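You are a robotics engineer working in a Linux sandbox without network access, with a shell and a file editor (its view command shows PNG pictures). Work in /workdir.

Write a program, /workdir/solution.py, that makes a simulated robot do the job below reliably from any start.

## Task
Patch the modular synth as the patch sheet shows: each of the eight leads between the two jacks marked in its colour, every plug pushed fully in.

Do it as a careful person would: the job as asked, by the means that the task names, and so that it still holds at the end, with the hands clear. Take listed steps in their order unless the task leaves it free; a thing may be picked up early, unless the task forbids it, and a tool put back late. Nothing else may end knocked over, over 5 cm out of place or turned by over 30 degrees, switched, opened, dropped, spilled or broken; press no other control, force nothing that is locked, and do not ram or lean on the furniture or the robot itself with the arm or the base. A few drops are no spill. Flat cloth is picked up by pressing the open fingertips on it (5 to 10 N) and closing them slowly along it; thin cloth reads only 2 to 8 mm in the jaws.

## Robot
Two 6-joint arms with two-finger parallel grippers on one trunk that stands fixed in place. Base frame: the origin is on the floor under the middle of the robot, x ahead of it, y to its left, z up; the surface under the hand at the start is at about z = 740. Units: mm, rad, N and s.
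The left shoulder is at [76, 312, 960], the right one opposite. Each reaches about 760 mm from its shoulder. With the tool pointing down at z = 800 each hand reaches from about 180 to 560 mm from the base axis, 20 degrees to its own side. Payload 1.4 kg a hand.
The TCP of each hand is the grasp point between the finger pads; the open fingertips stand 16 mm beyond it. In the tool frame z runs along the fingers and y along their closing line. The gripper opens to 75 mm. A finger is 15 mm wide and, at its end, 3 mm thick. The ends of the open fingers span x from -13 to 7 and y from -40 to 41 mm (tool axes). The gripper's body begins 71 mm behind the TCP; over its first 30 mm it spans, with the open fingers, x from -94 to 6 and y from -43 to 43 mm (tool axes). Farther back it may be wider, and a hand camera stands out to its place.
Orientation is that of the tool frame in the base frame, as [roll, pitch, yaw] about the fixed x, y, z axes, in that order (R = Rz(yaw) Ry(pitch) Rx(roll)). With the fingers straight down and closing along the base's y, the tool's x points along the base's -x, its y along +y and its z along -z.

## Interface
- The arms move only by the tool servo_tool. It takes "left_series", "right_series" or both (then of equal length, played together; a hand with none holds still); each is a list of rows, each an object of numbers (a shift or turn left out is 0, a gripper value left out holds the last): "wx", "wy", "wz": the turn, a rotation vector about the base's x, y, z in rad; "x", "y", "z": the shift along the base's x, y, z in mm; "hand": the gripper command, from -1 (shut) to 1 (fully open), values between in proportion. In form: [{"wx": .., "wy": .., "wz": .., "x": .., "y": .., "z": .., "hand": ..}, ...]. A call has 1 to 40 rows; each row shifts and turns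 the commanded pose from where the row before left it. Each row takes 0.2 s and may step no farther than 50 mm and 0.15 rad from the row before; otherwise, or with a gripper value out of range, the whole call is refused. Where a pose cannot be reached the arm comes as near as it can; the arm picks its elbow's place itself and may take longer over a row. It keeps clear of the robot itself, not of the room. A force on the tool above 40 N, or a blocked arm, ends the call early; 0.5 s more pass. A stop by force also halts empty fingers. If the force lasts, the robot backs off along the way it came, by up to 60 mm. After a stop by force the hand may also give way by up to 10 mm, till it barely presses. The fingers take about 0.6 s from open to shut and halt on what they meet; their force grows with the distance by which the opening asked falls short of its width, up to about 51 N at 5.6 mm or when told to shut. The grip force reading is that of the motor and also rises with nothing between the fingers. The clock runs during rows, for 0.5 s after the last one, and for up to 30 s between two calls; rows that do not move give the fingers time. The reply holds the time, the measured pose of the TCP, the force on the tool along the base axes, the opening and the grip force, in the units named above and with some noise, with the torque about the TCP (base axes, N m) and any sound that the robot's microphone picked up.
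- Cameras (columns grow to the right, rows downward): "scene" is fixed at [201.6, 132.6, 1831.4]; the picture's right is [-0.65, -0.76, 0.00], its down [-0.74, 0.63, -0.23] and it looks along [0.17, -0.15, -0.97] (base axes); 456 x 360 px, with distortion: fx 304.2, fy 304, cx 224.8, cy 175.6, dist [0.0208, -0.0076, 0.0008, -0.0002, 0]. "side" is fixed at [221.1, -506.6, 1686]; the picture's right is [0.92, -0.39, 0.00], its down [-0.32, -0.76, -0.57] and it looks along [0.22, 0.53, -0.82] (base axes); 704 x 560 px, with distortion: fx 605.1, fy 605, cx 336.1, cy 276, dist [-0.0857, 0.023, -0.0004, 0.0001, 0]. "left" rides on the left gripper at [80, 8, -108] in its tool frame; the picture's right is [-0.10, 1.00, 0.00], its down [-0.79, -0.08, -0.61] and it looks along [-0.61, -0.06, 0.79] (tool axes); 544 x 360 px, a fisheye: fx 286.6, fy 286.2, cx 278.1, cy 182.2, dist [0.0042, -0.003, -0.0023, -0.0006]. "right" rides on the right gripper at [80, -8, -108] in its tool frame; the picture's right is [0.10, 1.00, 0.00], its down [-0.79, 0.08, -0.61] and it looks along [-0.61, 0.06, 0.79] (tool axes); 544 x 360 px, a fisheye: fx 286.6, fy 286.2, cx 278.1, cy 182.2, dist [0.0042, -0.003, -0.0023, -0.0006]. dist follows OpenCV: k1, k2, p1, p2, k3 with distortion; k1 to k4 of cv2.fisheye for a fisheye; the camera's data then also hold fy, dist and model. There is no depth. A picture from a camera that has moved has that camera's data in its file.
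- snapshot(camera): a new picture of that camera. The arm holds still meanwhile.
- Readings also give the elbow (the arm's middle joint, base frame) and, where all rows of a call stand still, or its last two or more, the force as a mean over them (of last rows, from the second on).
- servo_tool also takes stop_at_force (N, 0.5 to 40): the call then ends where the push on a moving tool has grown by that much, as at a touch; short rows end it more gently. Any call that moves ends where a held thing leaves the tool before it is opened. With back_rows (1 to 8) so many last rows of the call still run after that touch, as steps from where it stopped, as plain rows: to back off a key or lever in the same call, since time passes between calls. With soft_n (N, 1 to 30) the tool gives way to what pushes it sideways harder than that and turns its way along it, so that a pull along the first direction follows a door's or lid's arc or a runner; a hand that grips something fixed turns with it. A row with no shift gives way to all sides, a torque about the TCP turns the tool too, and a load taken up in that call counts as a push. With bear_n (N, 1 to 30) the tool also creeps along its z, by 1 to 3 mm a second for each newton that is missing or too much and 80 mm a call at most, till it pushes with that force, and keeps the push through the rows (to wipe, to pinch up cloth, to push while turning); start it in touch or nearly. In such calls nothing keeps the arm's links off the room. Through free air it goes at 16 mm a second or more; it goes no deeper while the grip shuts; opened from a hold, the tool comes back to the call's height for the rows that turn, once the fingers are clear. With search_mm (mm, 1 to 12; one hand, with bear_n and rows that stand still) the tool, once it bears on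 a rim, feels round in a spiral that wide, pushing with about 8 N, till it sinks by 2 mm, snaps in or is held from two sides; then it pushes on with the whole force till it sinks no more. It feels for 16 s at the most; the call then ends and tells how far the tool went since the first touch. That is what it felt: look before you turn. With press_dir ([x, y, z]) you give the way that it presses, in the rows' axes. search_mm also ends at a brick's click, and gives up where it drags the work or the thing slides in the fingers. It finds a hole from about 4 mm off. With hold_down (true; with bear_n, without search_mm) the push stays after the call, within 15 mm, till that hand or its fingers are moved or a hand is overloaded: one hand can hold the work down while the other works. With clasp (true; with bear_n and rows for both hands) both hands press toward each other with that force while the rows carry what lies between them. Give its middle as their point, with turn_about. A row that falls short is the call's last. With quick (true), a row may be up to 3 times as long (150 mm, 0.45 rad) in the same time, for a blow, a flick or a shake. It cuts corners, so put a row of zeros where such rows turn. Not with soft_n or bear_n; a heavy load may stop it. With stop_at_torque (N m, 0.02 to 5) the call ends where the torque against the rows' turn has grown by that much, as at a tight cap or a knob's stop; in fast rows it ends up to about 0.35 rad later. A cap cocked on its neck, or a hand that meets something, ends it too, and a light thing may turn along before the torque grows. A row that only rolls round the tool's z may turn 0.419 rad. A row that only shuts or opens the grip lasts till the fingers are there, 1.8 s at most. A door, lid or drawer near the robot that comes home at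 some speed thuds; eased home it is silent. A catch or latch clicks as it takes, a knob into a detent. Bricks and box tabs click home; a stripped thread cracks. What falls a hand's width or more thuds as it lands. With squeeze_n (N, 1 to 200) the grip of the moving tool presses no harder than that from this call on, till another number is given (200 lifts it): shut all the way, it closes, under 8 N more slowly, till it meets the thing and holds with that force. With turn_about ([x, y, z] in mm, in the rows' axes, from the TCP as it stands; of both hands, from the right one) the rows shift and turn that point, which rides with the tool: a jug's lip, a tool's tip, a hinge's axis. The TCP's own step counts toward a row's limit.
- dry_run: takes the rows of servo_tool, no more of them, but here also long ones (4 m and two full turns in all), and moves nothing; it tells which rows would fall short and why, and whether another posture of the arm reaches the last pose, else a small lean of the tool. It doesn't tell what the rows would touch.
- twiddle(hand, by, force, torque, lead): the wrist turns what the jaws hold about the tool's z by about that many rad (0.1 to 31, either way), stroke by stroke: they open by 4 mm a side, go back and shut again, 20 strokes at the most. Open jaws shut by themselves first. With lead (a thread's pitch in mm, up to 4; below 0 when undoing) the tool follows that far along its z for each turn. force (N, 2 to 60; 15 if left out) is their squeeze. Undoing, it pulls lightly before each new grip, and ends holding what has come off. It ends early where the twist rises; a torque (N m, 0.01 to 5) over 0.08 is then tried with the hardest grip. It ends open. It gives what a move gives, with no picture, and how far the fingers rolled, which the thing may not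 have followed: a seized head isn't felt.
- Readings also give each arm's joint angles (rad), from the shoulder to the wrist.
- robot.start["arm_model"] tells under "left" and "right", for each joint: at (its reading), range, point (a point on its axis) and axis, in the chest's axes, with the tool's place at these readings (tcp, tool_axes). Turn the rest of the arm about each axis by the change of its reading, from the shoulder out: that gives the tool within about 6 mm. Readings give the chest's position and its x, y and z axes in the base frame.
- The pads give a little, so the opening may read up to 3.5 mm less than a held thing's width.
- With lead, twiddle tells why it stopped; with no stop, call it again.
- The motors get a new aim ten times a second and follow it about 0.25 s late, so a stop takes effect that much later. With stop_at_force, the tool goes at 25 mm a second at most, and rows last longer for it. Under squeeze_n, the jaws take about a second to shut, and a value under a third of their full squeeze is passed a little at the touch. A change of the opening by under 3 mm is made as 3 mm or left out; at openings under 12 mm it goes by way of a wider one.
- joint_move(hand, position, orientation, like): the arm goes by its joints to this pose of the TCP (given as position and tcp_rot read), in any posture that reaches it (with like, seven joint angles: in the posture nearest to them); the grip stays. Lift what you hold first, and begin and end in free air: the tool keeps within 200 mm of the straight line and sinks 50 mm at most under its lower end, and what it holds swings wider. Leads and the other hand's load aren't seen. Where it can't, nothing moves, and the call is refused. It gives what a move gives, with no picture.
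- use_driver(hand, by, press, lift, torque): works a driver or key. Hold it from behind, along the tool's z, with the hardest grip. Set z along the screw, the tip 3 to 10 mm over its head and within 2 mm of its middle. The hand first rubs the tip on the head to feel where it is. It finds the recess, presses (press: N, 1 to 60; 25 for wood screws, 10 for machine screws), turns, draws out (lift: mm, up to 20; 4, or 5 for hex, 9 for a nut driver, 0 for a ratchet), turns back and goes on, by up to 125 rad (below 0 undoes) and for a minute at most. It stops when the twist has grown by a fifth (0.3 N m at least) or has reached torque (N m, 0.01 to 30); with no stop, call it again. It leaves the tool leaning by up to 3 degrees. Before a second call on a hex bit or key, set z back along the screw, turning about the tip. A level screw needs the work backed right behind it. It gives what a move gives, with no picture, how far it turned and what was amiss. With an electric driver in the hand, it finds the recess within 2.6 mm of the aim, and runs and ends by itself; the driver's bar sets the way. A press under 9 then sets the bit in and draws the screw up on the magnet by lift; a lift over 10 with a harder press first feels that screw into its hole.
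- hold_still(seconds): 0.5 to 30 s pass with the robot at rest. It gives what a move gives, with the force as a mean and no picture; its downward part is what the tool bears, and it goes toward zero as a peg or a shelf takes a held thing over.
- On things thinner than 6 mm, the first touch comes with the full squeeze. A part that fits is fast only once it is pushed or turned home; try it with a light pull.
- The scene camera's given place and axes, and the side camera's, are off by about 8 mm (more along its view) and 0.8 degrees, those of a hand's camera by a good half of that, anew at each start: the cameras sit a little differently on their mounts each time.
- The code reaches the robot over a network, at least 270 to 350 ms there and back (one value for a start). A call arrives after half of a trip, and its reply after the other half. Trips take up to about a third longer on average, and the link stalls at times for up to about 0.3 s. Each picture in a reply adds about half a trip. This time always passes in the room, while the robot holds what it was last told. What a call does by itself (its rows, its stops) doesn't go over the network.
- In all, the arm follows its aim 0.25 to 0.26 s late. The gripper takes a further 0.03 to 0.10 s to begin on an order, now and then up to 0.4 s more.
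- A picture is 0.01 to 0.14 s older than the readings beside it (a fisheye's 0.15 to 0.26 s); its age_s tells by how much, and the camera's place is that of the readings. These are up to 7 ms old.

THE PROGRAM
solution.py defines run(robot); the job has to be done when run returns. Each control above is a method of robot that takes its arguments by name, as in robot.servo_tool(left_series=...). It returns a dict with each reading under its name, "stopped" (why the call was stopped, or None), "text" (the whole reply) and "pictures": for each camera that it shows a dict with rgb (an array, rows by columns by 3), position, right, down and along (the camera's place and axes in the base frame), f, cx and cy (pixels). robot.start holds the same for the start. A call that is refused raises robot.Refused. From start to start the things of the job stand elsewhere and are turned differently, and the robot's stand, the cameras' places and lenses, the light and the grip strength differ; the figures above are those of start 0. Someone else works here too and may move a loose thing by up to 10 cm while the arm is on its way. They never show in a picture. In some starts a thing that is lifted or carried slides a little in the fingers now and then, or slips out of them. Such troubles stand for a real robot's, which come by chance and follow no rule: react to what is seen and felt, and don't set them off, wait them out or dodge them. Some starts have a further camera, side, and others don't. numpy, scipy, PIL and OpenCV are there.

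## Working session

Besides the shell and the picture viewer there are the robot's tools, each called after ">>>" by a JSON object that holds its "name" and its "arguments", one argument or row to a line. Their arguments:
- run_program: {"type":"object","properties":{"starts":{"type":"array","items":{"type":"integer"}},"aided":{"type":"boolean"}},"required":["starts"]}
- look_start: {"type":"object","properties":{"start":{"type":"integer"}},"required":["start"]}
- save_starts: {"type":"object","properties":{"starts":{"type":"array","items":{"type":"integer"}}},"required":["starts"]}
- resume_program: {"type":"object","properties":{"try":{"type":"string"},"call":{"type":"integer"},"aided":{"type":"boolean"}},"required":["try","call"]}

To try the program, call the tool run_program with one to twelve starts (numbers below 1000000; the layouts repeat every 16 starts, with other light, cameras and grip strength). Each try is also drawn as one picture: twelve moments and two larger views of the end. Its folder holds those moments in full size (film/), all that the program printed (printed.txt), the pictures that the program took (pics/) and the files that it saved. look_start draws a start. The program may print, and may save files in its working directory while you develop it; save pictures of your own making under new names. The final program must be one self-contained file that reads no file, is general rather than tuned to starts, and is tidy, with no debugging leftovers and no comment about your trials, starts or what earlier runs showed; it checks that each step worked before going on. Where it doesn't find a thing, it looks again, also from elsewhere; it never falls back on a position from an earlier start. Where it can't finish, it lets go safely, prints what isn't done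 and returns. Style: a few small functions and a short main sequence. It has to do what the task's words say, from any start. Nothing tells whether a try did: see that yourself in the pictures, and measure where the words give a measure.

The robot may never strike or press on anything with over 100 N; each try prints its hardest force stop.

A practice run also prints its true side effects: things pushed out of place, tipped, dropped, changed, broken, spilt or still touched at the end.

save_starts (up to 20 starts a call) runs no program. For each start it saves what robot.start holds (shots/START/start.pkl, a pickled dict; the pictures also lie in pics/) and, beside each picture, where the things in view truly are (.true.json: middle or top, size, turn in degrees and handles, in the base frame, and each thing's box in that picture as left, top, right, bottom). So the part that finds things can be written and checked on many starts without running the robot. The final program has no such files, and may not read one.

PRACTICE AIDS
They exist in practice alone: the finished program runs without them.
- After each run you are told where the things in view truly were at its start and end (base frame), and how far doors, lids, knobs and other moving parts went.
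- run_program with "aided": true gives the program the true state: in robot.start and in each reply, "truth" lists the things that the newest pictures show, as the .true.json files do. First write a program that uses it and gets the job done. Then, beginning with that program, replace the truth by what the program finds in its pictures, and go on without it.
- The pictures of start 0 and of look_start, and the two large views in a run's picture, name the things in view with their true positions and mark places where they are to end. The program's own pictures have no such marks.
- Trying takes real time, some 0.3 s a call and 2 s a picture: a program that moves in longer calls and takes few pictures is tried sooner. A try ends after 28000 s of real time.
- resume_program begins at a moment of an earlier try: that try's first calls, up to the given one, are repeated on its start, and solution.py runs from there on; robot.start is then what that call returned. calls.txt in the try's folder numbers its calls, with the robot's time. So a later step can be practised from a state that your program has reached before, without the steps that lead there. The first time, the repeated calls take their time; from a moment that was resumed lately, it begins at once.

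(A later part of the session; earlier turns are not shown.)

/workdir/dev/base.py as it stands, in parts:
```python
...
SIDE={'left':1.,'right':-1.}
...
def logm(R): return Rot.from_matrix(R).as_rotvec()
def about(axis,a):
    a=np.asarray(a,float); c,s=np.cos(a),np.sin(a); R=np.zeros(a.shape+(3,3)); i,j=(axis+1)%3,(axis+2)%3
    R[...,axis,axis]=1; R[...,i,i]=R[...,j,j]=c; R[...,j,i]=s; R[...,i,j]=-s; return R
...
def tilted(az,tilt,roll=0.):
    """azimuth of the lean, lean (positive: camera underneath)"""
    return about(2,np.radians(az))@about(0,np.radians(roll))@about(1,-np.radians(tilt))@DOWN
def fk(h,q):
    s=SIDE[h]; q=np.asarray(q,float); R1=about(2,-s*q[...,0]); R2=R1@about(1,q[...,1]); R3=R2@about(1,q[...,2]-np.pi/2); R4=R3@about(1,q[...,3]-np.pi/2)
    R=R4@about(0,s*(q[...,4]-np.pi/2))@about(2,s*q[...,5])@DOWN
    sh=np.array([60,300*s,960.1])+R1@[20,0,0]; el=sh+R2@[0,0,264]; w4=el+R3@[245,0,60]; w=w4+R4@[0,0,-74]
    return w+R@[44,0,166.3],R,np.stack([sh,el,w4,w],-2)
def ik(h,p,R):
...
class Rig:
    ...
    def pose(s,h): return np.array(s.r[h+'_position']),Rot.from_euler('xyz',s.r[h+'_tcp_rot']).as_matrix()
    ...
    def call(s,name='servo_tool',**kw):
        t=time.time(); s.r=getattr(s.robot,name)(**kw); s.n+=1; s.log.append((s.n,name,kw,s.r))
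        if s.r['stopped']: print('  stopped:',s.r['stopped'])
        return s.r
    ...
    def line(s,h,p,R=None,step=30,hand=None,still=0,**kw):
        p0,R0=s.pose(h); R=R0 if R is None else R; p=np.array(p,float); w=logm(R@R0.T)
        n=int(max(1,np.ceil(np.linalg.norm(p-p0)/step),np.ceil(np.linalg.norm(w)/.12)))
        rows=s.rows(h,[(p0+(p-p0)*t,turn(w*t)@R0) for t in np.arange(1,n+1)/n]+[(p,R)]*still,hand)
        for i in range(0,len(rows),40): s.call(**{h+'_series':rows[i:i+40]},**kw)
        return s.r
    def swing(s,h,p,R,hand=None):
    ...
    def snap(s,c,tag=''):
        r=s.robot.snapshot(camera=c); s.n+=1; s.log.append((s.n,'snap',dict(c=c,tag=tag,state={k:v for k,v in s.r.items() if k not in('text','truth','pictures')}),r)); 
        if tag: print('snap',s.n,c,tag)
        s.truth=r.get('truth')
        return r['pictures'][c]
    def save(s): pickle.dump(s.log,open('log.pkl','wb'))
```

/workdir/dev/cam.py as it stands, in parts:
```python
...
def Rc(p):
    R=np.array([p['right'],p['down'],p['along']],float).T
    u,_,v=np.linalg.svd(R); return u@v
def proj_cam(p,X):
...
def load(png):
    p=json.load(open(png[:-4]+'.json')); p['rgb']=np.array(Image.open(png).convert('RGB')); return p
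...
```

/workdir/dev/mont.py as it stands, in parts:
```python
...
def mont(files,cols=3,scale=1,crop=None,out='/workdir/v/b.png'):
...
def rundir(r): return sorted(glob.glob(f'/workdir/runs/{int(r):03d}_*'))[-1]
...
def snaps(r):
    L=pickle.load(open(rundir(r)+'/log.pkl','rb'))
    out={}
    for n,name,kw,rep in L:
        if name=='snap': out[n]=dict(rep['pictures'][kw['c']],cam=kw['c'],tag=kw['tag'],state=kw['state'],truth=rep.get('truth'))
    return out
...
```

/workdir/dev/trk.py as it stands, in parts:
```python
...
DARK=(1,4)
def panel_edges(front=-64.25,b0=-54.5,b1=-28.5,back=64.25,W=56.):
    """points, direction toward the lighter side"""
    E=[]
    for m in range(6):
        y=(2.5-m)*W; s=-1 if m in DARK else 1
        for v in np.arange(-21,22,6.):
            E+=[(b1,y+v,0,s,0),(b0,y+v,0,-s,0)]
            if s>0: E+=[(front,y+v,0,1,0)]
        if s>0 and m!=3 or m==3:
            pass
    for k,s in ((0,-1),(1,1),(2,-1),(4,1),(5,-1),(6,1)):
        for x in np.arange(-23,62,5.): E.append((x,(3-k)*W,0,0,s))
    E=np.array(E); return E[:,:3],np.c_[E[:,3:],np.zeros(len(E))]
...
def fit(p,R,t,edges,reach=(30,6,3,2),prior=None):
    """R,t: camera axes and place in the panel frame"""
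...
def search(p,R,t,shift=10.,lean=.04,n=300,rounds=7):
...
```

```bash
cd /workdir/dev; sed -i 's/def panel_edges(front=-64.25,b0=-54.5,b1=-28.5/def panel_edges(front=-64.2,b0=-55.7,b1=-28.0/' trk.py; cat > t8.py <<'EOF'
from trk import *; from mont import *; import cam
MR={h:Rot.from_matrix(np.array([[-0.0976*s,-0.787,-0.6092],[0.9952,-0.0772*s,-0.0597*s],[0,-0.612,0.7908]])).as_matrix() for h,s in SIDE.items()}
S=snaps(6); Rs=about(2,np.radians(-7.5)); ts=np.array([558.,-3,795]); E=panel_edges(); m=np.array([87.35,6.1,-106.5])
print([np.abs(S[a]['rgb'].astype(int)-S[b]['rgb']).mean() for a,b in ((2,3),(3,4))],[S[n]['position'] for n in (2,3,4)])
ims=[]
for n in (18,21,26):
    p=S[n]; R0=Rs.T@Rc(p); t0=Rs.T@(p['position']-ts)
    R,t,ncc=search(p,R0,t0,4,.02); R,t,good,e,H=fit(p,R,t,E,(6,4,3,2,2))
    Rt=R@MR['left'].T; pt=t-Rt@m; G=pt+Rt@[-2,0,11.7]; ax=Rt@[.866,0,.5]
    print(n,ncc,good.sum(),t-t0,'G',G,'axis',ax,'readTCP',p['state']['left_position'],[x['centre'] for x in p['truth'][1:3]])
    im=p['rgb'].copy(); u=proj_cam(p,(E[0]-t)@R)
    for q,o in zip(u,good): cv2.circle(im,tuple(np.round(q).astype(int)),0,(0,255,0) if o else (255,0,0),-1)
    ims.append(im)
print([(s,proj_cam(p,(np.array([-2,0,11.7])+s*np.array([.866,0,.5])-m)@MR['left'])) for s in (10,12,14,24,26,28)])
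mont(ims[1:],2,1.5,(0,0,544,220))
EOF
python3 t8.py
```

```text
[np.float64(5.09780943627451), np.float64(10.757329112200436)] [array([ 490.3,  219.2, 1003. ]), array([ 490.3,  219.3, 1003. ]), array([ 490.3,  219.3, 1003. ])]
18 0.5673851883749108 168 [13.7   4.49 -4.24] G [-139.06  185.56   24.98] axis [-0.64  0.05 -0.77] readTCP [418.2, 200.2, 829.8] [[424.0, 200.0, 818.0], [548.0, 192.0, 756.0]]
21 0.7065728045392269 204 [-0.77  1.09 -0.12] G [-103.29  119.96   75.78] axis [ 0.    0.02 -1.  ] readTCP [458.2, 127.9, 867.0] [[469.0, 125.0, 863.0], [553.0, 184.0, 762.0]]
26 0.7176401131247213 176 [-0.03  0.56 -1.31] G [-43.68 128.29  57.61] axis [ 0.01  0.01 -1.  ] readTCP [517.8, 128.6, 849.2] [[528.0, 126.0, 846.0], [549.0, 185.0, 761.0]]
[(10, array([281.61, 159.98])), (12, array([281.28, 156.11])), (14, array([280.95, 152.24])), (24, array([279.31, 132.87])), (26, array([278.98, 129.  ])), (28, array([278.65, 125.14]))]
```

View /workdir/v/b.png

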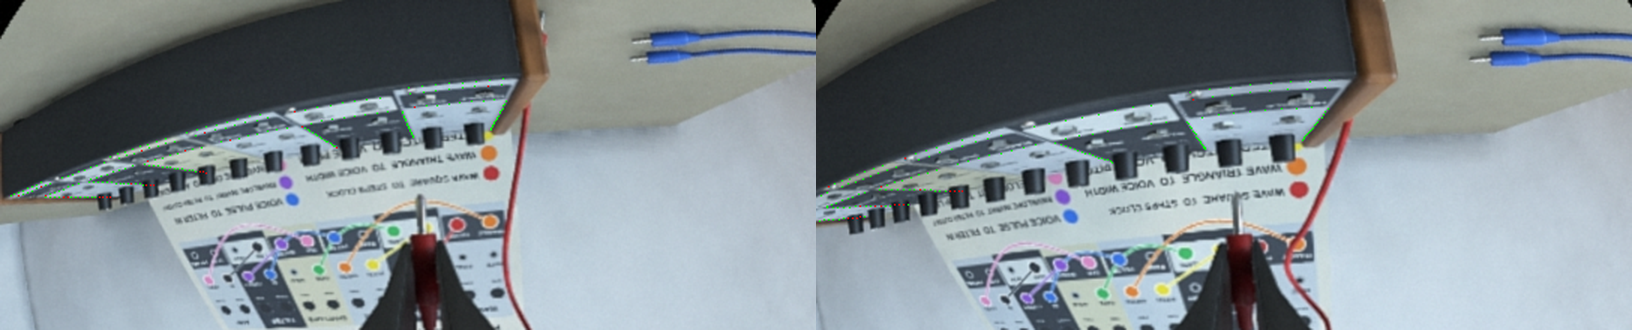

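```bash
cd /workdir/dev; cat > util.py <<'EOF'
def tr(g,c):
    print('   ',[(t['centre'],t.get('tilt'),t.get('yaw')) for t in g.truth or [] if t['name'].startswith(c) and 'plug' in t['name']])
def st(g,h,tag=''): print(tag,g.n,'t',g.r['time'],g.r[h+'_position'],'F',g.r[h+'_force'],'open',g.r[h+'_opening'],g.r[h+'_grip_force'],round(time.time()-T0,1))
T0=time.time()
EOF
cat > e4.py <<'EOF'
def run(robot):
    g=Rig(robot); h='left'; g.call('hold_still',seconds=.5); st(g,h)
    p,R=g.pose(h); p=np.array([517.8,128.6,849.2])+[-2.3,-2.2,-27]
    g.line(h,p,R,step=10); st(g,h); g.line(h,p,R); st(g,h); g.snap(h); tr(g,'red')
    r=g.call(left_series=[{'x':0}]*3,bear_n=25,search_mm=4,press_dir=[0,0,-1]); st(g,h,'search'); print(r['text'][:300],'...',r['text'][-400:]); g.snap(h); tr(g,'red')
    r=g.call(left_series=[{'x':0}]*8,bear_n=28,press_dir=[0,0,-1]); st(g,h,'bear'); print(r['text'][-200:]); g.snap(h); tr(g,'red')
    p,R=g.pose(h); g.line(h,p,R,hand=20,still=2); st(g,h,'open'); g.snap(h); tr(g,'red')
    g.line(h,p-60*R[:,2],R); g.snap(h); tr(g,'red'); g.snap('right')
    g.swing(h,[430,200,900],tilted(-20,10)); g.snap(h); g.snap('right'); g.snap('side'); tr(g,'red'); print([t for t in g.truth if 'red s' in t['name']])
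    g.save()
EOF
cat base.py util.py e4.py > ../solution.py; tail -3 ../runs/006_start0/calls.txt
```

```text
26 32.0 s snapshot
27 32.6 s snapshot
28 33.1 s snapshot
```

>>> {"name": "resume_program", "arguments": {
  "try": "runs/006_start0",
  "call": 28,
  "aided": true
}}

```text
start 0: the program ran to its end; ended at 68 s after 17 calls; force stops 2, the hardest at 46 N; side effects: none; picture: runs/007_start0/film.png
truly, at the start (base frame, mm): red synth lead middle [517.0, 327.0, 742.0]; red patch plug middle [497.0, 227.0, 745.0], turned -174.0 degrees; red patch plug middle [537.0, 226.0, 745.0], turned -9.0 degrees; orange synth lead middle [568.0, -351.0, 743.0]; orange patch plug middle [593.0, -254.0, 745.0], turned 154.0 degrees; orange patch plug middle [628.0, -268.0, 745.0], turned 154.0 degrees; yellow synth lead middle [360.0, -310.0, 743.0]; yellow patch plug middle [340.0, -208.0, 745.0], turned -125.0 degrees; yellow patch plug middle [378.0, -211.0, 745.0], turned -178.0 degrees; green synth lead middle [374.0, 250.0, 744.0]; green patch plug middle [379.0, 148.0, 745.0], turned -155.0 degrees; green patch plug middle [417.0, 160.0, 745.0], turned 19.0 degrees; blue synth lead middle [582.0, 378.0, 742.0]; blue patch plug middle [587.0, 276.0, 745.0], turned 2.0 degrees; blue patch plug middle [626.0, 286.0, 745.0], turned -5.0 degrees; purple synth lead middle [349.0, -211.0, 742.0]
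truly, at the end (base frame, mm): red synth lead middle [627.0, 163.0, 792.0]; red patch plug middle [544.0, 126.0, 800.0], turned 149.0 degrees; red patch plug middle [536.0, 185.0, 780.0], turned 115.0 degrees; orange synth lead middle [568.0, -351.0, 743.0]; orange patch plug middle [593.0, -254.0, 745.0], turned 154.0 degrees; orange patch plug middle [628.0, -268.0, 745.0], turned 154.0 degrees; yellow synth lead middle [360.0, -310.0, 743.0]; yellow patch plug middle [340.0, -208.0, 745.0], turned -125.0 degrees; yellow patch plug middle [378.0, -211.0, 745.0], turned -178.0 degrees; green synth lead middle [366.0, 252.0, 744.0]; green patch plug middle [322.0, 148.0, 745.0], turned 171.0 degrees; green patch plug middle [417.0, 160.0, 745.0], turned 18.0 degrees; blue synth lead middle [582.0, 378.0, 742.0]; blue patch plug middle [587.0, 276.0, 745.0], turned 2.0 degrees; blue patch plug middle [626.0, 286.0, 745.0], turned -5.0 degrees; purple synth lead middle [349.0, -211.0, 742.0]
 1 t 34.6 [517.8, 128.6, 849.3] F [-1.2, 1.2, 1.2] open 8.3 50.9 44.7
 2 t 36.1 [516.6, 126.2, 823.0] F [-1.5, 0.3, 1.6] open 8.3 51.1 47.2
 3 t 37.2 [516.1, 126.6, 822.3] F [-0.1, -0.2, 0.6] open 8.3 50.9 49.3
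    [([528.0, 126.0, 819.0], 2, 174.0), ([549.0, 184.0, 761.0], 28, -158.0)]
search 5 t 56.2 [521.3, 123.5, 808.6] F [-2.4, 1.4, 12.0] open 8.3 50.8 93.7
time: 56.2
left_position: [521.3, 123.5, 808.6]
left_tcp_rot: [-3.007, 1.225, -3.135]
left_force: [-2.4, 1.4, 12.0]
left_mean force: [-1.44, 0.42, 8.51]
left_moment: [-0.02, -0.08, 0.0]
left_opening: 8.3
left_grip_force: 50.8
left_joint angles: [0.45, 0.689, 0.0, 2.288, -1.045, 1.868, 0.157]
left_el ... nt: [0.02, -0.02, 0.01]
right_opening: 75.0
right_grip_force: 0.1
right_joint angles: [0.55, 0.745, 0.0, 1.194, 0.899, 1.407, -0.476]
right_elbow: [229.9, -196.0, 1153.8]
left joints allow a turn about the tool's z of: [2.269, -1.92]
the left tool went since the first touch: [-0.8, 0.5, -4.2]
chest position: [-0.2, -0.0, 960.1]
chest axes: [[1.0, 0.0, 0.0003], [0.0, 1.0, 0.0], [-0.0003, 0.0, 1.0]]
    [([535.0, 123.0, 815.0], 6, -179.0), ([550.0, 184.0, 761.0], 27, -164.0)]
  stopped: stopped in row 8 (left hand): the force on the tool passed its limit at 46 N (the readings are from after the stop); the commanded pose is now the measured one
bear 7 t 59.4 [538.8, 121.2, 811.2] F [-4.3, 1.7, 12.4] open 8.3 51.0 100.3
0]]
stops so far: 1, the hardest at 46 N
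stopped in row 8 (left hand): the force on the tool passed its limit at 46 N (the readings are from after the stop); the commanded pose is now the measured one
    [([549.0, 121.0, 817.0], 21, -175.0), ([546.0, 184.0, 766.0], 40, -165.0)]
open 9 t 61.6 [538.7, 121.2, 811.4] F [2.1, 0.0, 4.4] open 20.2 0.0 103.9
    [([546.0, 123.0, 800.0], 72, -175.0), ([537.0, 185.0, 778.0], 59, 164.0)]
    [([545.0, 124.0, 800.0], 72, 160.0), ([536.0, 185.0, 779.0], 61, 134.0)]
  stopped: stopped in row 4 (left hand): the force on the tool passed its limit at 40 N (the readings are from after the stop); the commanded pose is now the measured one
  off left [  55.1  -70.9 -107.5]
    [([544.0, 126.0, 800.0], 74, 149.0), ([536.0, 185.0, 780.0], 63, 115.0)]
[{'name': 'red synth lead', 'centre': [627.0, 163.0, 792.0], 'corners': [[563.0, 140.0, 806.0], [686.0, 152.0, 782.0], [684.0, 175.0, 771.0], [556.0, 177.0, 791.0]], 'top_z': 811.0}]
```

```bash
cd /workdir/dev; python3 - <<'EOF'
from mont import *
import cv2,numpy as np
S=snaps(7); print({n:S[n]['cam'] for n in S})
z=lambda im,k:cv2.resize(im,None,fx=k,fy=k,interpolation=cv2.INTER_CUBIC)
a=[z(S[n]['rgb'][90:230,180:392],2.57) for n in (4,6,8)]
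b=[S[n]['rgb'] for n in (10,13,15)]
mont(a+b)
L=pickle.load(open(rundir(7)+'/log.pkl','rb'))
for n,name,kw,r in L:
    if name!='snap': print(n,r['left_position'],r['left_tcp_rot'],r['left_joint angles'],r['left_force'],r['left_moment'])
EOF
```

```text
{4: 'left', 6: 'left', 8: 'left', 10: 'left', 12: 'left', 13: 'right', 15: 'left', 16: 'right', 17: 'side'}
1 [517.8, 128.6, 849.3] [-3.14, 1.052, 3.023] [0.436, 0.468, 0.0, 2.183, -0.539, 1.841, 0.161] [-1.2, 1.2, 1.2] [-0.02, 0.03, 0.01]
2 [516.6, 126.2, 823.0] [-3.14, 1.051, 3.017] [0.442, 0.55, 0.0, 2.197, -0.637, 1.843, 0.162] [-1.5, 0.3, 1.6] [0.02, 0.03, 0.01]
3 [516.1, 126.6, 822.3] [-3.14, 1.053, 3.017] [0.442, 0.55, 0.0, 2.203, -0.641, 1.843, 0.161] [-0.1, -0.2, 0.6] [-0.02, -0.02, 0.0]
5 [521.3, 123.5, 808.6] [-3.007, 1.225, -3.135] [0.45, 0.689, 0.0, 2.288, -1.045, 1.868, 0.157] [-2.4, 1.4, 12.0] [-0.02, -0.08, 0.0]
7 [538.8, 121.2, 811.2] [-2.775, 1.342, -2.874] [0.45, 0.798, 0.0, 2.251, -1.251, 1.904, 0.159] [-4.3, 1.7, 12.4] [0.15, 2.25, -0.09]
9 [538.7, 121.2, 811.4] [-2.775, 1.341, -2.876] [0.45, 0.796, 0.0, 2.253, -1.25, 1.902, 0.159] [2.1, 0.0, 4.4] [0.07, 0.52, 0.01]
11 [473.8, 128.7, 807.8] [-2.925, 1.288, -3.035] [0.513, 0.684, 0.0, 2.501, -1.318, 1.95, 0.175] [0.9, 0.7, -2.6] [0.04, 0.03, -0.06]
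14 [485.1, 129.1, 792.5] [3.103, 1.136, 2.981] [0.489, 0.641, 0.0, 2.382, -0.991, 1.904, 0.143] [-4.3, 1.4, 2.7] [0.0, 0.05, -0.08]
```

View /workdir/v/b.png

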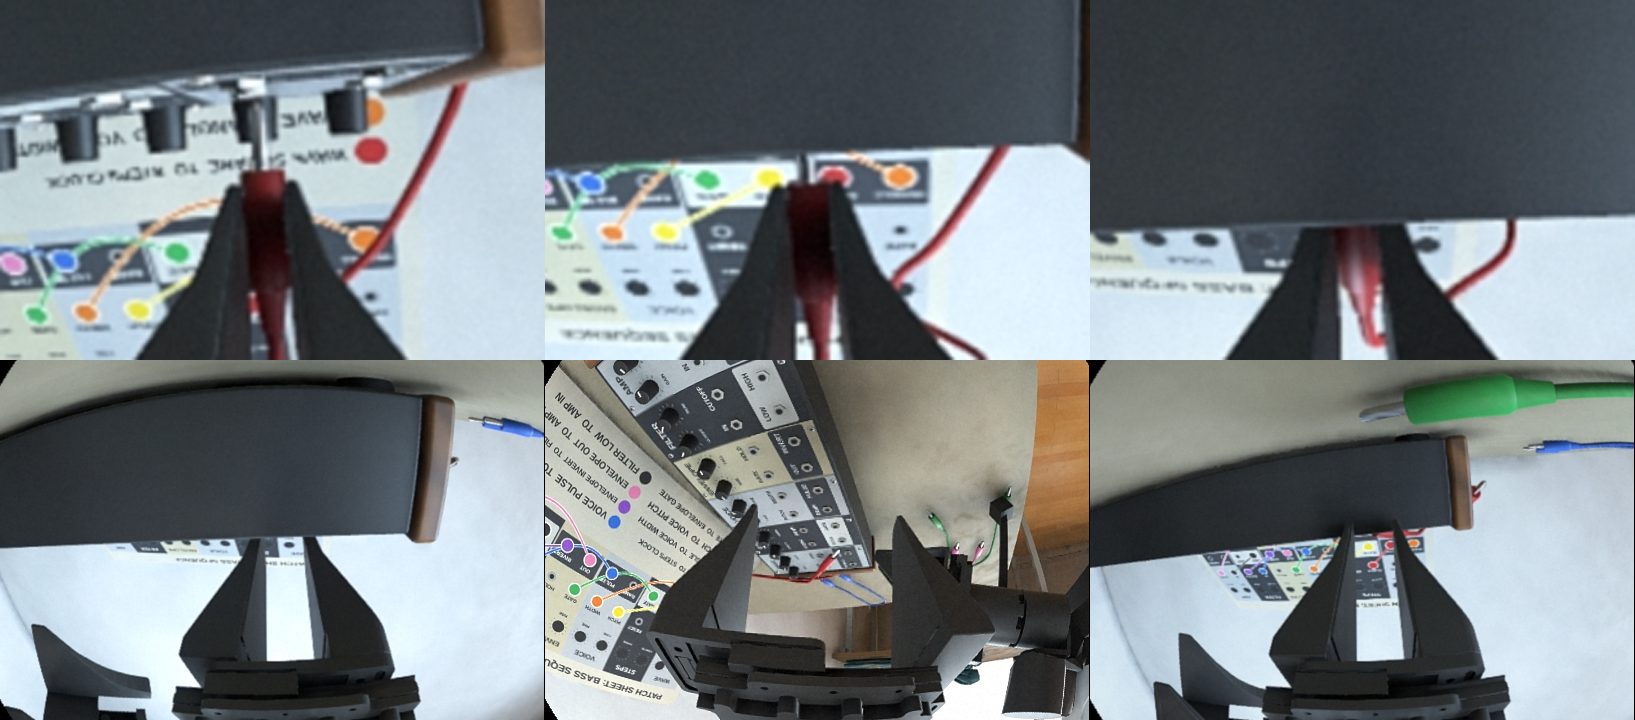

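```bash
cd /workdir/dev; cat >> util.py <<'EOF'
def jac(h,q,pt):
    p,R,_=fk(h,q); l=R.T@(pt-p); P,RR,_=fk(h,q+1e-5*np.eye(6))
    return np.c_[(P+RR@l-pt)/1e-5/1000,logm(RR@R.T)/1e-5].T
def qread(g,h): return np.array(g.r[h+'_joint angles'])[[0,1,3,4,5,6]]
def tau(g,h):
    p,R=g.pose(h); return jac(h,g.q(h),p).T@np.r_[g.r[h+'_force'],g.r[h+'_moment']]
def qmove(g,h,q0,q1,n=1,still=0,**kw):
    P,RR,_=fk(h,q0+(q1-q0)*np.linspace(0,1,n+1)[:,None])
    rows=[dict(zip(('x','y','z','wx','wy','wz'),map(float,np.r_[P[i+1]-P[i],logm(RR[i+1]@RR[i].T)]))) for i in range(n)]
    return g.call(**{h+'_series':rows+[{'x':0}]*still},**kw)
np.set_printoptions(precision=3)
EOF
cat > e5.py <<'EOF'
def run(robot):
    g=Rig(robot); h='left'; g.call('hold_still',seconds=.5); st(g,h)
    p,R=g.pose(h); p=p+[-2.5,-2.5,0]
    g.line(h,p,R); g.line(h,p,R); st(g,h); g.snap(h); tr(g,'red')
    qc=g.q(h); Kj=np.array([80,80,80,10,10,10.]); p0,R0=g.pose(h); tip=np.array([-2,0,11.7])+25.7*np.array([.866,0,.5])
    for dz,F in [(3,0),(5,1),(7,2),(10,3),(13,4),(16,5),(17,8),(17,11),(17,14),(17,17),(17,20),(17,0)]:
        pd=p0-[0,0,dz]; qd=ik(h,pd,R0)[0]; J=jac(h,qd,pd+R0@tip)
        q1=qd+J.T@[0,0,-F,0,0,0]/Kj; qmove(g,h,qc,q1,1 if F else 4,1); qc=q1
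        p,R=g.pose(h); print(dz,F,'tip',(p+R@tip-p0-R0@tip).round(1),'rot',np.degrees(logm(R@R0.T)).round(1),'F',g.r[h+'_force'],'dq',qc-g.q(h),'tau',tau(g,h).round(2))
        g.snap(h); tr(g,'red')
    p,R=g.pose(h); g.line(h,p,R,hand=20,still=2); st(g,h,'open'); g.snap(h); tr(g,'red')
    g.line(h,p-60*R[:,2],R); g.snap(h); tr(g,'red'); g.snap('right')
    g.swing(h,[430,200,900],tilted(-20,10)); g.snap(h); g.snap('right'); g.snap('side'); tr(g,'red'); print([t for t in g.truth if 'red s' in t['name']])
    g.save()
EOF
cat base.py util.py e5.py > ../solution.py; head -40 ../runs/007_start0/calls.txt | tail -14
```

```text
27 32.6 s snapshot
28 33.1 s snapshot
29 34.6 s hold_still
30 36.1 s servo_tool
31 37.2 s servo_tool
32 37.6 s snapshot
33 56.2 s servo_tool
34 56.5 s snapshot
35 59.4 s servo_tool
36 59.8 s snapshot
37 61.6 s servo_tool
38 62.0 s snapshot
39 63.4 s servo_tool
40 63.8 s snapshot
```

>>> {"name": "resume_program", "arguments": {
  "try": "runs/007_start0",
  "call": 32,
  "aided": true
}}

```text
start 0: the program ran to its end; ended at 74 s after 37 calls; force stops 0; side effects: none; picture: runs/008_start0/film.png
truly, at the start (base frame, mm): red synth lead middle [517.0, 327.0, 742.0]; red patch plug middle [497.0, 227.0, 745.0], turned -174.0 degrees; red patch plug middle [537.0, 226.0, 745.0], turned -9.0 degrees; orange synth lead middle [568.0, -351.0, 743.0]; orange patch plug middle [593.0, -254.0, 745.0], turned 154.0 degrees; orange patch plug middle [628.0, -268.0, 745.0], turned 154.0 degrees; yellow synth lead middle [360.0, -310.0, 743.0]; yellow patch plug middle [340.0, -208.0, 745.0], turned -125.0 degrees; yellow patch plug middle [378.0, -211.0, 745.0], turned -178.0 degrees; green synth lead middle [374.0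, 250.0, 744.0]; green patch plug middle [379.0, 148.0, 745.0], turned -155.0 degrees; green patch plug middle [417.0, 160.0, 745.0], turned 19.0 degrees; blue synth lead middle [582.0, 378.0, 742.0]; blue patch plug middle [587.0, 276.0, 745.0], turned 2.0 degrees; blue patch plug middle [626.0, 286.0, 745.0], turned -5.0 degrees; purple synth lead middle [349.0, -211.0, 742.0]
truly, at the end (base frame, mm): red synth lead middle [672.0, 136.0, 817.0]; red patch plug middle [595.0, 99.0, 797.0], turned -114.0 degrees; red patch plug middle [578.0, 180.0, 775.0], turned -95.0 degrees; orange synth lead middle [568.0, -351.0, 743.0]; orange patch plug middle [593.0, -254.0, 745.0], turned 154.0 degrees; orange patch plug middle [628.0, -268.0, 745.0], turned 154.0 degrees; yellow synth lead middle [360.0, -310.0, 743.0]; yellow patch plug middle [340.0, -208.0, 745.0], turned -125.0 degrees; yellow patch plug middle [378.0, -211.0, 745.0], turned -178.0 degrees; green synth lead middle [374.0, 250.0, 744.0]; green patch plug middle [379.0, 148.0, 745.0], turned -155.0 degrees; green patch plug middle [417.0, 160.0, 745.0], turned 19.0 degrees; blue synth lead middle [582.0, 378.0, 742.0]; blue patch plug middle [587.0, 276.0, 745.0], turned 2.0 degrees; blue patch plug middle [626.0, 286.0, 745.0], turned -5.0 degrees; purple synth lead middle [349.0, -211.0, 742.0]
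, 174.0)]
10 3 tip [ 2.9  0.5 -5.8] rot [-0.1 -1.4  0.4] F [-2.8, 1.7, 9.6] dq [-0.002  0.019  0.004  0.088 -0.02   0.004] tau [-0.27 -4.01 -1.9  -1.26  0.38 -0.09]
    [([527.0, 122.0, 815.0], 3, 175.0)]
13 4 tip [ 5.9  1.1 -7.8] rot [-0.3 -2.3  0.9] F [-2.5, -0.3, 11.2] dq [-0.001  0.017  0.008  0.13  -0.03   0.003] tau [ 0.54 -5.   -2.87 -1.83  0.14  0.05]
    [([530.0, 122.0, 815.0], 9, 174.0)]
16 5 tip [  5.7   1.2 -10. ] rot [-0.4 -2.6  0.9] F [-1.7, 1.4, 13.6] dq [-0.001  0.024  0.007  0.159 -0.032  0.003] tau [-0.33 -6.08 -3.56 -2.24  0.46 -0.09]
    [([531.0, 122.0, 815.0], 12, 173.0), ([547.0, 186.0, 764.0], 34, -169.0)]
17 8 tip [  5.5   2.  -15.2] rot [-0.4 -2.9  1. ] F [-0.5, -0.1, 19.0] dq [-0.001  0.026  0.014  0.242 -0.042  0.005] tau [ 0.16 -8.87 -5.83 -3.54  0.35 -0.01]
    [([534.0, 122.0, 814.0], 19, 167.0), ([546.0, 187.0, 766.0], 39, -175.0)]
17 11 tip [  3.9   1.9 -18.2] rot [-0.7 -3.1  1. ] F [4.2, -0.2, 19.6] dq [-0.002  0.035  0.015  0.323 -0.048  0.001] tau [-0.62 -9.92 -7.65 -4.43  0.54 -0.02]
    [([534.0, 122.0, 814.0], 19, 167.0), ([546.0, 187.0, 766.0], 39, 179.0)]
  stopped: stopped in row 2 (left hand): the arm was blocked; the commanded pose is now the measured one
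17 14 tip [13.7 -0.9 -7.3] rot [-2.5 -6.5  1.5] F [0.1, -0.3, 2.7] dq [ 0.001  0.045  0.023  0.458 -0.057 -0.003] tau [ 0.12 -1.36 -0.97 -0.61  0.02 -0.01]
    [([536.0, 122.0, 814.0], 18, 166.0), ([546.0, 187.0, 766.0], 39, 178.0)]
17 17 tip [ 4.8  0.5 -8. ] rot [-2.7 -5.6  1. ] F [7.0, -1.4, 1.9] dq [ 0.001  0.086  0.003  0.509 -0.051 -0.008] tau [-0.54 -2.05 -3.24 -1.47  0.02  0.04]
    [([529.0, 124.0, 815.0], 8, 164.0), ([550.0, 186.0, 764.0], 34, 176.0)]
17 20 tip [ -8.8   4.7 -11.9] rot [-2.3 -3.7  0.5] F [4.0, -1.8, 7.5] dq [ 0.001  0.133 -0.024  0.543 -0.049 -0.012] tau [ 0.19 -4.3  -4.15 -2.31 -0.04  0.04]
    [([519.0, 126.0, 814.0], 21, 161.0)]
17 0 tip [ 92.7 -36.6  69.6] rot [-10.  -23.5   2. ] F [-1.8, 0.9, 0.7] dq [-0.001 -0.132  0.186  0.394 -0.04   0.011] tau [-0.07 -0.23  0.29 -0.02  0.07 -0.02]
    [([607.0, 88.0, 890.0], 37, 163.0)]
open 29 t 66.6 [594.8, 91.1, 883.6] F [-1.3, 0.2, 0.9] open 20.2 0.1 65.9
    [([596.0, 99.0, 798.0], 78, -116.0)]
    [([596.0, 99.0, 797.0], 90, -113.0)]
    [([595.0, 99.0, 797.0], 90, -114.0), ([578.0, 180.0, 775.0], 58, -95.0)]
[{'name': 'red synth lead', 'centre': [672.0, 136.0, 817.0], 'corners': [[724.0, 143.0, 847.0], [728.0, 154.0, 829.0], [597.0, 172.0, 788.0], [617.0, 90.0, 797.0]], 'top_z': 850.0}]
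```

```bash
cd /workdir; head -c 2600 runs/008*/printed.txt
```

```text
 1 t 39.1 [515.8, 126.6, 822.2] F [0.6, 0.7, 1.2] open 8.3 50.9 11.2
 3 t 41.2 [512.6, 123.6, 821.0] F [-1.4, 0.6, -0.6] open 8.3 50.9 14.4
    [([524.0, 123.0, 818.0], 2, 174.0)]
3 0 tip [ 1.   0.3 -0.2] rot [-0.1 -0.1  0. ] F [-0.8, 0.6, 1.3] dq [ 0.002  0.007  0.002 -0.007  0.002 -0.   ] tau [-0.1  -0.42 -0.02 -0.03  0.06 -0.05]
    [([525.0, 122.0, 818.0], 2, 174.0)]
5 1 tip [ 1.9  0.2 -2.6] rot [-0.1 -0.5  0.2] F [-1.3, 0.2, 2.3] dq [ 0.     0.008  0.005  0.025 -0.007 -0.   ] tau [ 0.12 -0.88 -0.28 -0.21  0.04  0.01]
    [([526.0, 122.0, 816.0], 2, 174.0)]
7 2 tip [ 1.9  0.1 -4.9] rot [-0.1 -0.8  0.3] F [-1.2, 1.1, 6.2] dq [-0.001  0.011  0.006  0.055 -0.013  0.   ] tau [-0.28 -2.64 -1.41 -0.86  0.27 -0.08]
    [([526.0, 122.0, 815.0], 2, 174.0)]
10 3 tip [ 2.9  0.5 -5.8] rot [-0.1 -1.4  0.4] F [-2.8, 1.7, 9.6] dq [-0.002  0.019  0.004  0.088 -0.02   0.004] tau [-0.27 -4.01 -1.9  -1.26  0.38 -0.09]
    [([527.0, 122.0, 815.0], 3, 175.0)]
13 4 tip [ 5.9  1.1 -7.8] rot [-0.3 -2.3  0.9] F [-2.5, -0.3, 11.2] dq [-0.001  0.017  0.008  0.13  -0.03   0.003] tau [ 0.54 -5.   -2.87 -1.83  0.14  0.05]
    [([530.0, 122.0, 815.0], 9, 174.0)]
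16 5 tip [  5.7   1.2 -10. ] rot [-0.4 -2.6  0.9] F [-1.7, 1.4, 13.6] dq [-0.001  0.024  0.007  0.159 -0.032  0.003] tau [-0.33 -6.08 -3.56 -2.24  0.46 -0.09]
    [([531.0, 122.0, 815.0], 12, 173.0), ([547.0, 186.0, 764.0], 34, -169.0)]
17 8 tip [  5.5   2.  -15.2] rot [-0.4 -2.9  1. ] F [-0.5, -0.1, 19.0] dq [-0.001  0.026  0.014  0.242 -0.042  0.005] tau [ 0.16 -8.87 -5.83 -3.54  0.35 -0.01]
    [([534.0, 122.0, 814.0], 19, 167.0), ([546.0, 187.0, 766.0], 39, -175.0)]
17 11 tip [  3.9   1.9 -18.2] rot [-0.7 -3.1  1. ] F [4.2, -0.2, 19.6] dq [-0.002  0.035  0.015  0.323 -0.048  0.001] tau [-0.62 -9.92 -7.65 -4.43  0.54 -0.02]
    [([534.0, 122.0, 814.0], 19, 167.0), ([546.0, 187.0, 766.0], 39, 179.0)]
  stopped: stopped in row 2 (left hand): the arm was blocked; the commanded pose is now the measured one
17 14 tip [13.7 -0.9 -7.3] rot [-2.5 -6.5  1.5] F [0.1, -0.3, 2.7] dq [ 0.001  0.045  0.023  0.458 -0.057 -0.003] tau [ 0.12 -1.36 -0.97 -0.61  0.02 -0.01]
    [([536.0, 122.0, 814.0], 18, 166.0), ([546.0, 187.0, 766.0], 39, 178.0)]
17 17 tip [ 4.8  0.5 -8. ] rot [-2.7 -5.6  1. ] F [7.0, -1.4, 1.9] dq [ 0.001  0.086  0.003  0.509 -0.051 -0.008] tau [-0.54 -2.05 -3.24 -1.47  0.02  0.04]
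    [([529.0, 124.0, 815.0], 8, 164.0), ([550.0, 186.0, 764.0], 34, 176.0)]
17 20 tip [ -8.8   4.7 -11.9] rot [-2.3 -3.7  0.5] F [4.0, -1.8, 7.5] dq [ 0.001  0.133 -0.024  0.543 -0.049 -0.012] tau [ 0.19 -4.3  -4.15 -2.31 -0.04  0.04]
    [
```

```bash
cd /workdir/dev; python3 - <<'EOF'
from mont import *
import cv2,numpy as np
S=snaps(8); print({n:S[n]['cam'] for n in S})
z=lambda im,k:cv2.resize(im,None,fx=k,fy=k,interpolation=cv2.INTER_CUBIC)
a=[z(S[n]['rgb'][105:205,220:340],4) for n in (4,8,10,12,14,18)]
mont(a,3)
EOF
```

```text
{4: 'left', 6: 'left', 8: 'left', 10: 'left', 12: 'left', 14: 'left', 16: 'left', 18: 'left', 20: 'left', 22: 'left', 24: 'left', 26: 'left', 28: 'left', 30: 'left', 32: 'left', 33: 'right', 35: 'left', 36: 'right', 37: 'side'}
```

View /workdir/v/b.png

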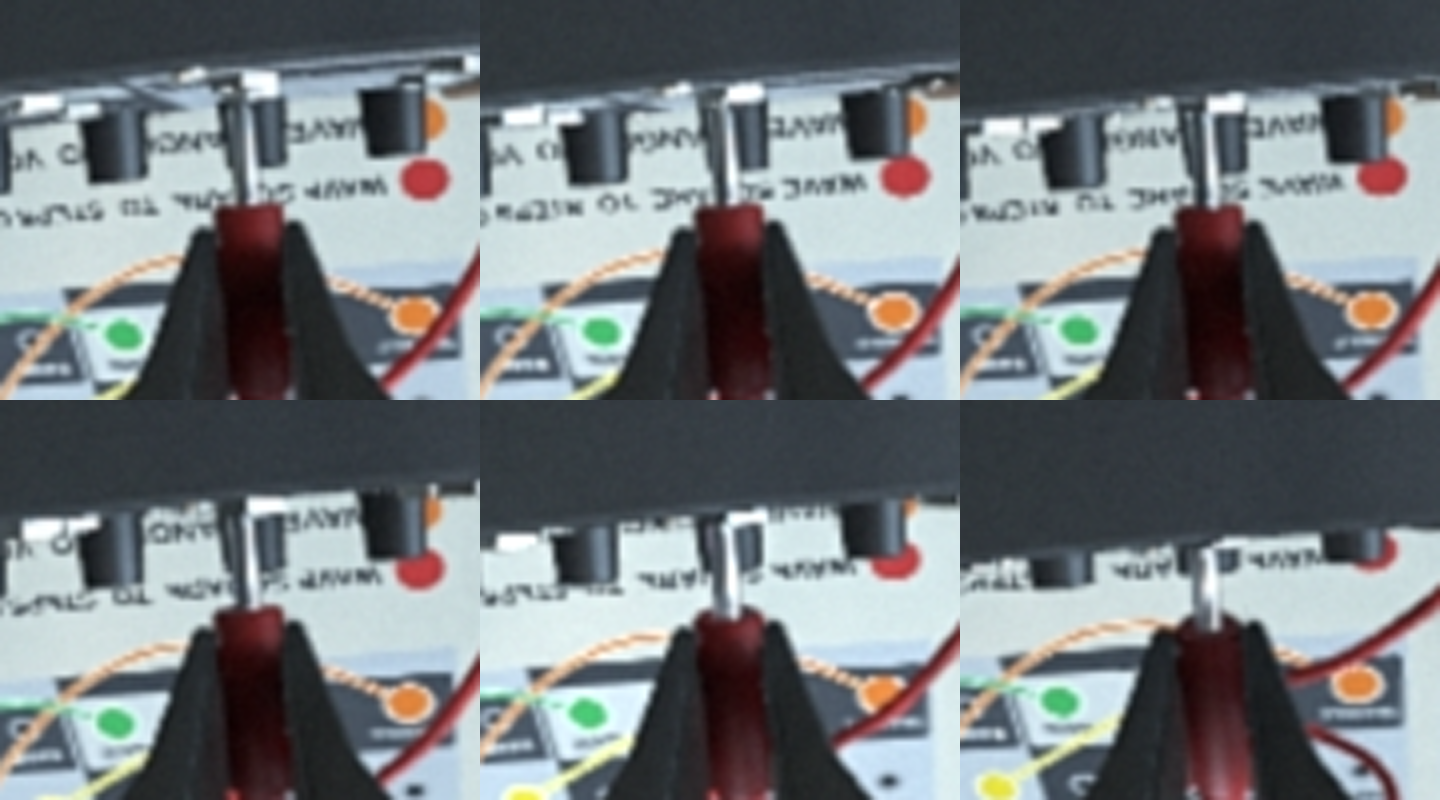

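```bash
cd /workdir/dev; cat > e6.py <<'EOF'
def run(robot):
    g=Rig(robot); h='left'
    g.call('hold_still',seconds=.5)
    g.line('right',g.pose('right')[0]+[0,0,20]); g.swing('right',[575,35,835],tilted(25,38)); g.snap('right')
    p0,R0=g.pose(h); Kj=np.array([300,300,400,14,14,14.]); tip=np.array([-2,0,11.7])+25.7*np.array([.866,0,.5])
    qc=g.q(h)
    for dx,dy in [(-3,-1.5),(-4.5,-1.5),(-6,-1.5),(-1.5,-1.5),(0,-1.5),(1.5,-1.5)]:
        for dz,F in [(0,0),(9,0)]:
            pd=p0+[dx,dy,-dz]; q1=ik(h,pd,R0)[0]; qmove(g,h,qc,q1,3,0); qc=q1
            p,R=g.pose(h); print(dx,dy,dz,'tip',(p+R@tip-p0-R0@tip).round(1),'rot',np.degrees(logm(R@R0.T)).round(1),'F',g.r[h+'_force'],end='')
            g.snap('right'); tr(g,'red')
        q1=ik(h,p0+[dx,dy,0],R0)[0]; qmove(g,h,qc,q1,2,0); qc=q1
    g.save()
EOF
cat base.py util.py e6.py > ../solution.py
```

```text
(no output)
```

>>> {"name": "resume_program", "arguments": {
  "try": "runs/007_start0",
  "call": 32,
  "aided": true
}}

```text
start 0: the program ran to its end; ended at 75 s after 34 calls; force stops 0; side effects: patch red a is still touched; picture: runs/009_start0/film.png
truly, at the start (base frame, mm): red synth lead middle [517.0, 327.0, 742.0]; red patch plug middle [497.0, 227.0, 745.0], turned -174.0 degrees; red patch plug middle [537.0, 226.0, 745.0], turned -9.0 degrees; orange synth lead middle [568.0, -351.0, 743.0]; orange patch plug middle [593.0, -254.0, 745.0], turned 154.0 degrees; orange patch plug middle [628.0, -268.0, 745.0], turned 154.0 degrees; yellow synth lead middle [360.0, -310.0, 743.0]; yellow patch plug middle [340.0, -208.0, 745.0], turned -125.0 degrees; yellow patch plug middle [378.0, -211.0, 745.0], turned -178.0 degrees; green synth lead middle [374.0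, 250.0, 744.0]; green patch plug middle [379.0, 148.0, 745.0], turned -155.0 degrees; green patch plug middle [417.0, 160.0, 745.0], turned 19.0 degrees; blue synth lead middle [582.0, 378.0, 742.0]; blue patch plug middle [587.0, 276.0, 745.0], turned 2.0 degrees; blue patch plug middle [626.0, 286.0, 745.0], turned -5.0 degrees; purple synth lead middle [349.0, -211.0, 742.0]
truly, at the end (base frame, mm): red synth lead middle [602.0, 133.0, 844.0]; red patch plug middle [527.0, 123.0, 818.0], turned 165.0 degrees; red patch plug middle [548.0, 187.0, 765.0], turned 177.0 degrees; orange synth lead middle [568.0, -351.0, 743.0]; orange patch plug middle [593.0, -254.0, 745.0], turned 154.0 degrees; orange patch plug middle [628.0, -268.0, 745.0], turned 154.0 degrees; yellow synth lead middle [360.0, -310.0, 743.0]; yellow patch plug middle [340.0, -208.0, 745.0], turned -125.0 degrees; yellow patch plug middle [378.0, -211.0, 745.0], turned -178.0 degrees; green synth lead middle [374.0, 250.0, 744.0]; green patch plug middle [417.0, 160.0, 745.0], turned 19.0 degrees; blue synth lead middle [582.0, 378.0, 742.0]; blue patch plug middle [587.0, 276.0, 745.0], turned 2.0 degrees; blue patch plug middle [626.0, 286.0, 745.0], turned -5.0 degrees; purple synth lead middle [349.0, -211.0, 742.0]; purple patch plug middle [329.0, -110.0, 745.0], turned -173.0 degrees
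-3 -1.5 0 tip [-3.4 -2.3 -1.6] rot [ 0.  -0.1 -0.2] F [0.9, 0.4, -1.0]    [([524.0, 123.0, 817.0], 2, 174.0)]
-3 -1.5 9 tip [ 0.2 -3.2 -4.7] rot [-0.4 -1.1  0. ] F [-2.1, 0.4, 3.9]    [([527.0, 122.0, 815.0], 2, 174.0)]
-4.5 -1.5 0 tip [-3.9 -2.6 -0.6] rot [-0.1 -0.3 -0.1] F [1.9, -1.2, -2.0]    [([523.0, 123.0, 818.0], 3, 174.0)]
-4.5 -1.5 9 tip [-1.7 -1.8 -3.5] rot [-0.1 -1.1  0.5] F [-5.1, 1.9, 6.1]    [([525.0, 123.0, 816.0], 8, 173.0)]
-6 -1.5 0 tip [-3.9 -0.9 -0.2] rot [ 0.2 -0.5  0.5] F [1.4, -0.5, -1.5]    [([523.0, 124.0, 818.0], 8, 173.0)]
-6 -1.5 9 tip [-3.9 -1.7 -5.6] rot [-0.  -0.9  0.3] F [-3.8, 0.1, 4.1]    [([523.0, 124.0, 814.0], 8, 172.0)]
-1.5 -1.5 0 tip [-0.8 -1.8  2.1] rot [-0.1 -0.7  0.3] F [-3.0, 0.1, 1.1]    [([525.0, 122.0, 821.0], 8, 172.0)]
-1.5 -1.5 9 tip [ 1.1 -1.3 -4.4] rot [-0.1 -1.1  0.6] F [-4.2, 0.8, 6.6]    [([527.0, 123.0, 816.0], 14, 167.0)]
0 -1.5 0 tip [ 1.2 -1.6  1. ] rot [-0.  -0.6  0.5] F [-1.3, -0.7, 0.0]    [([527.0, 122.0, 820.0], 15, 167.0)]
0 -1.5 9 tip [ 1.5 -1.6 -5.4] rot [-0.  -0.8  0.6] F [-3.7, 2.0, 6.1]    [([527.0, 123.0, 815.0], 18, 166.0)]
1.5 -1.5 0 tip [ 2.1 -2.   0.9] rot [-0.1 -0.6  0.4] F [-0.6, 0.0, -0.8]    [([527.0, 122.0, 820.0], 18, 166.0)]
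1.5 -1.5 9 tip [ 1.9 -0.8 -6.5] rot [ 0.1 -0.5  0.5] F [-6.4, 2.1, 7.5]    [([527.0, 123.0, 814.0], 20, 166.0)]
```

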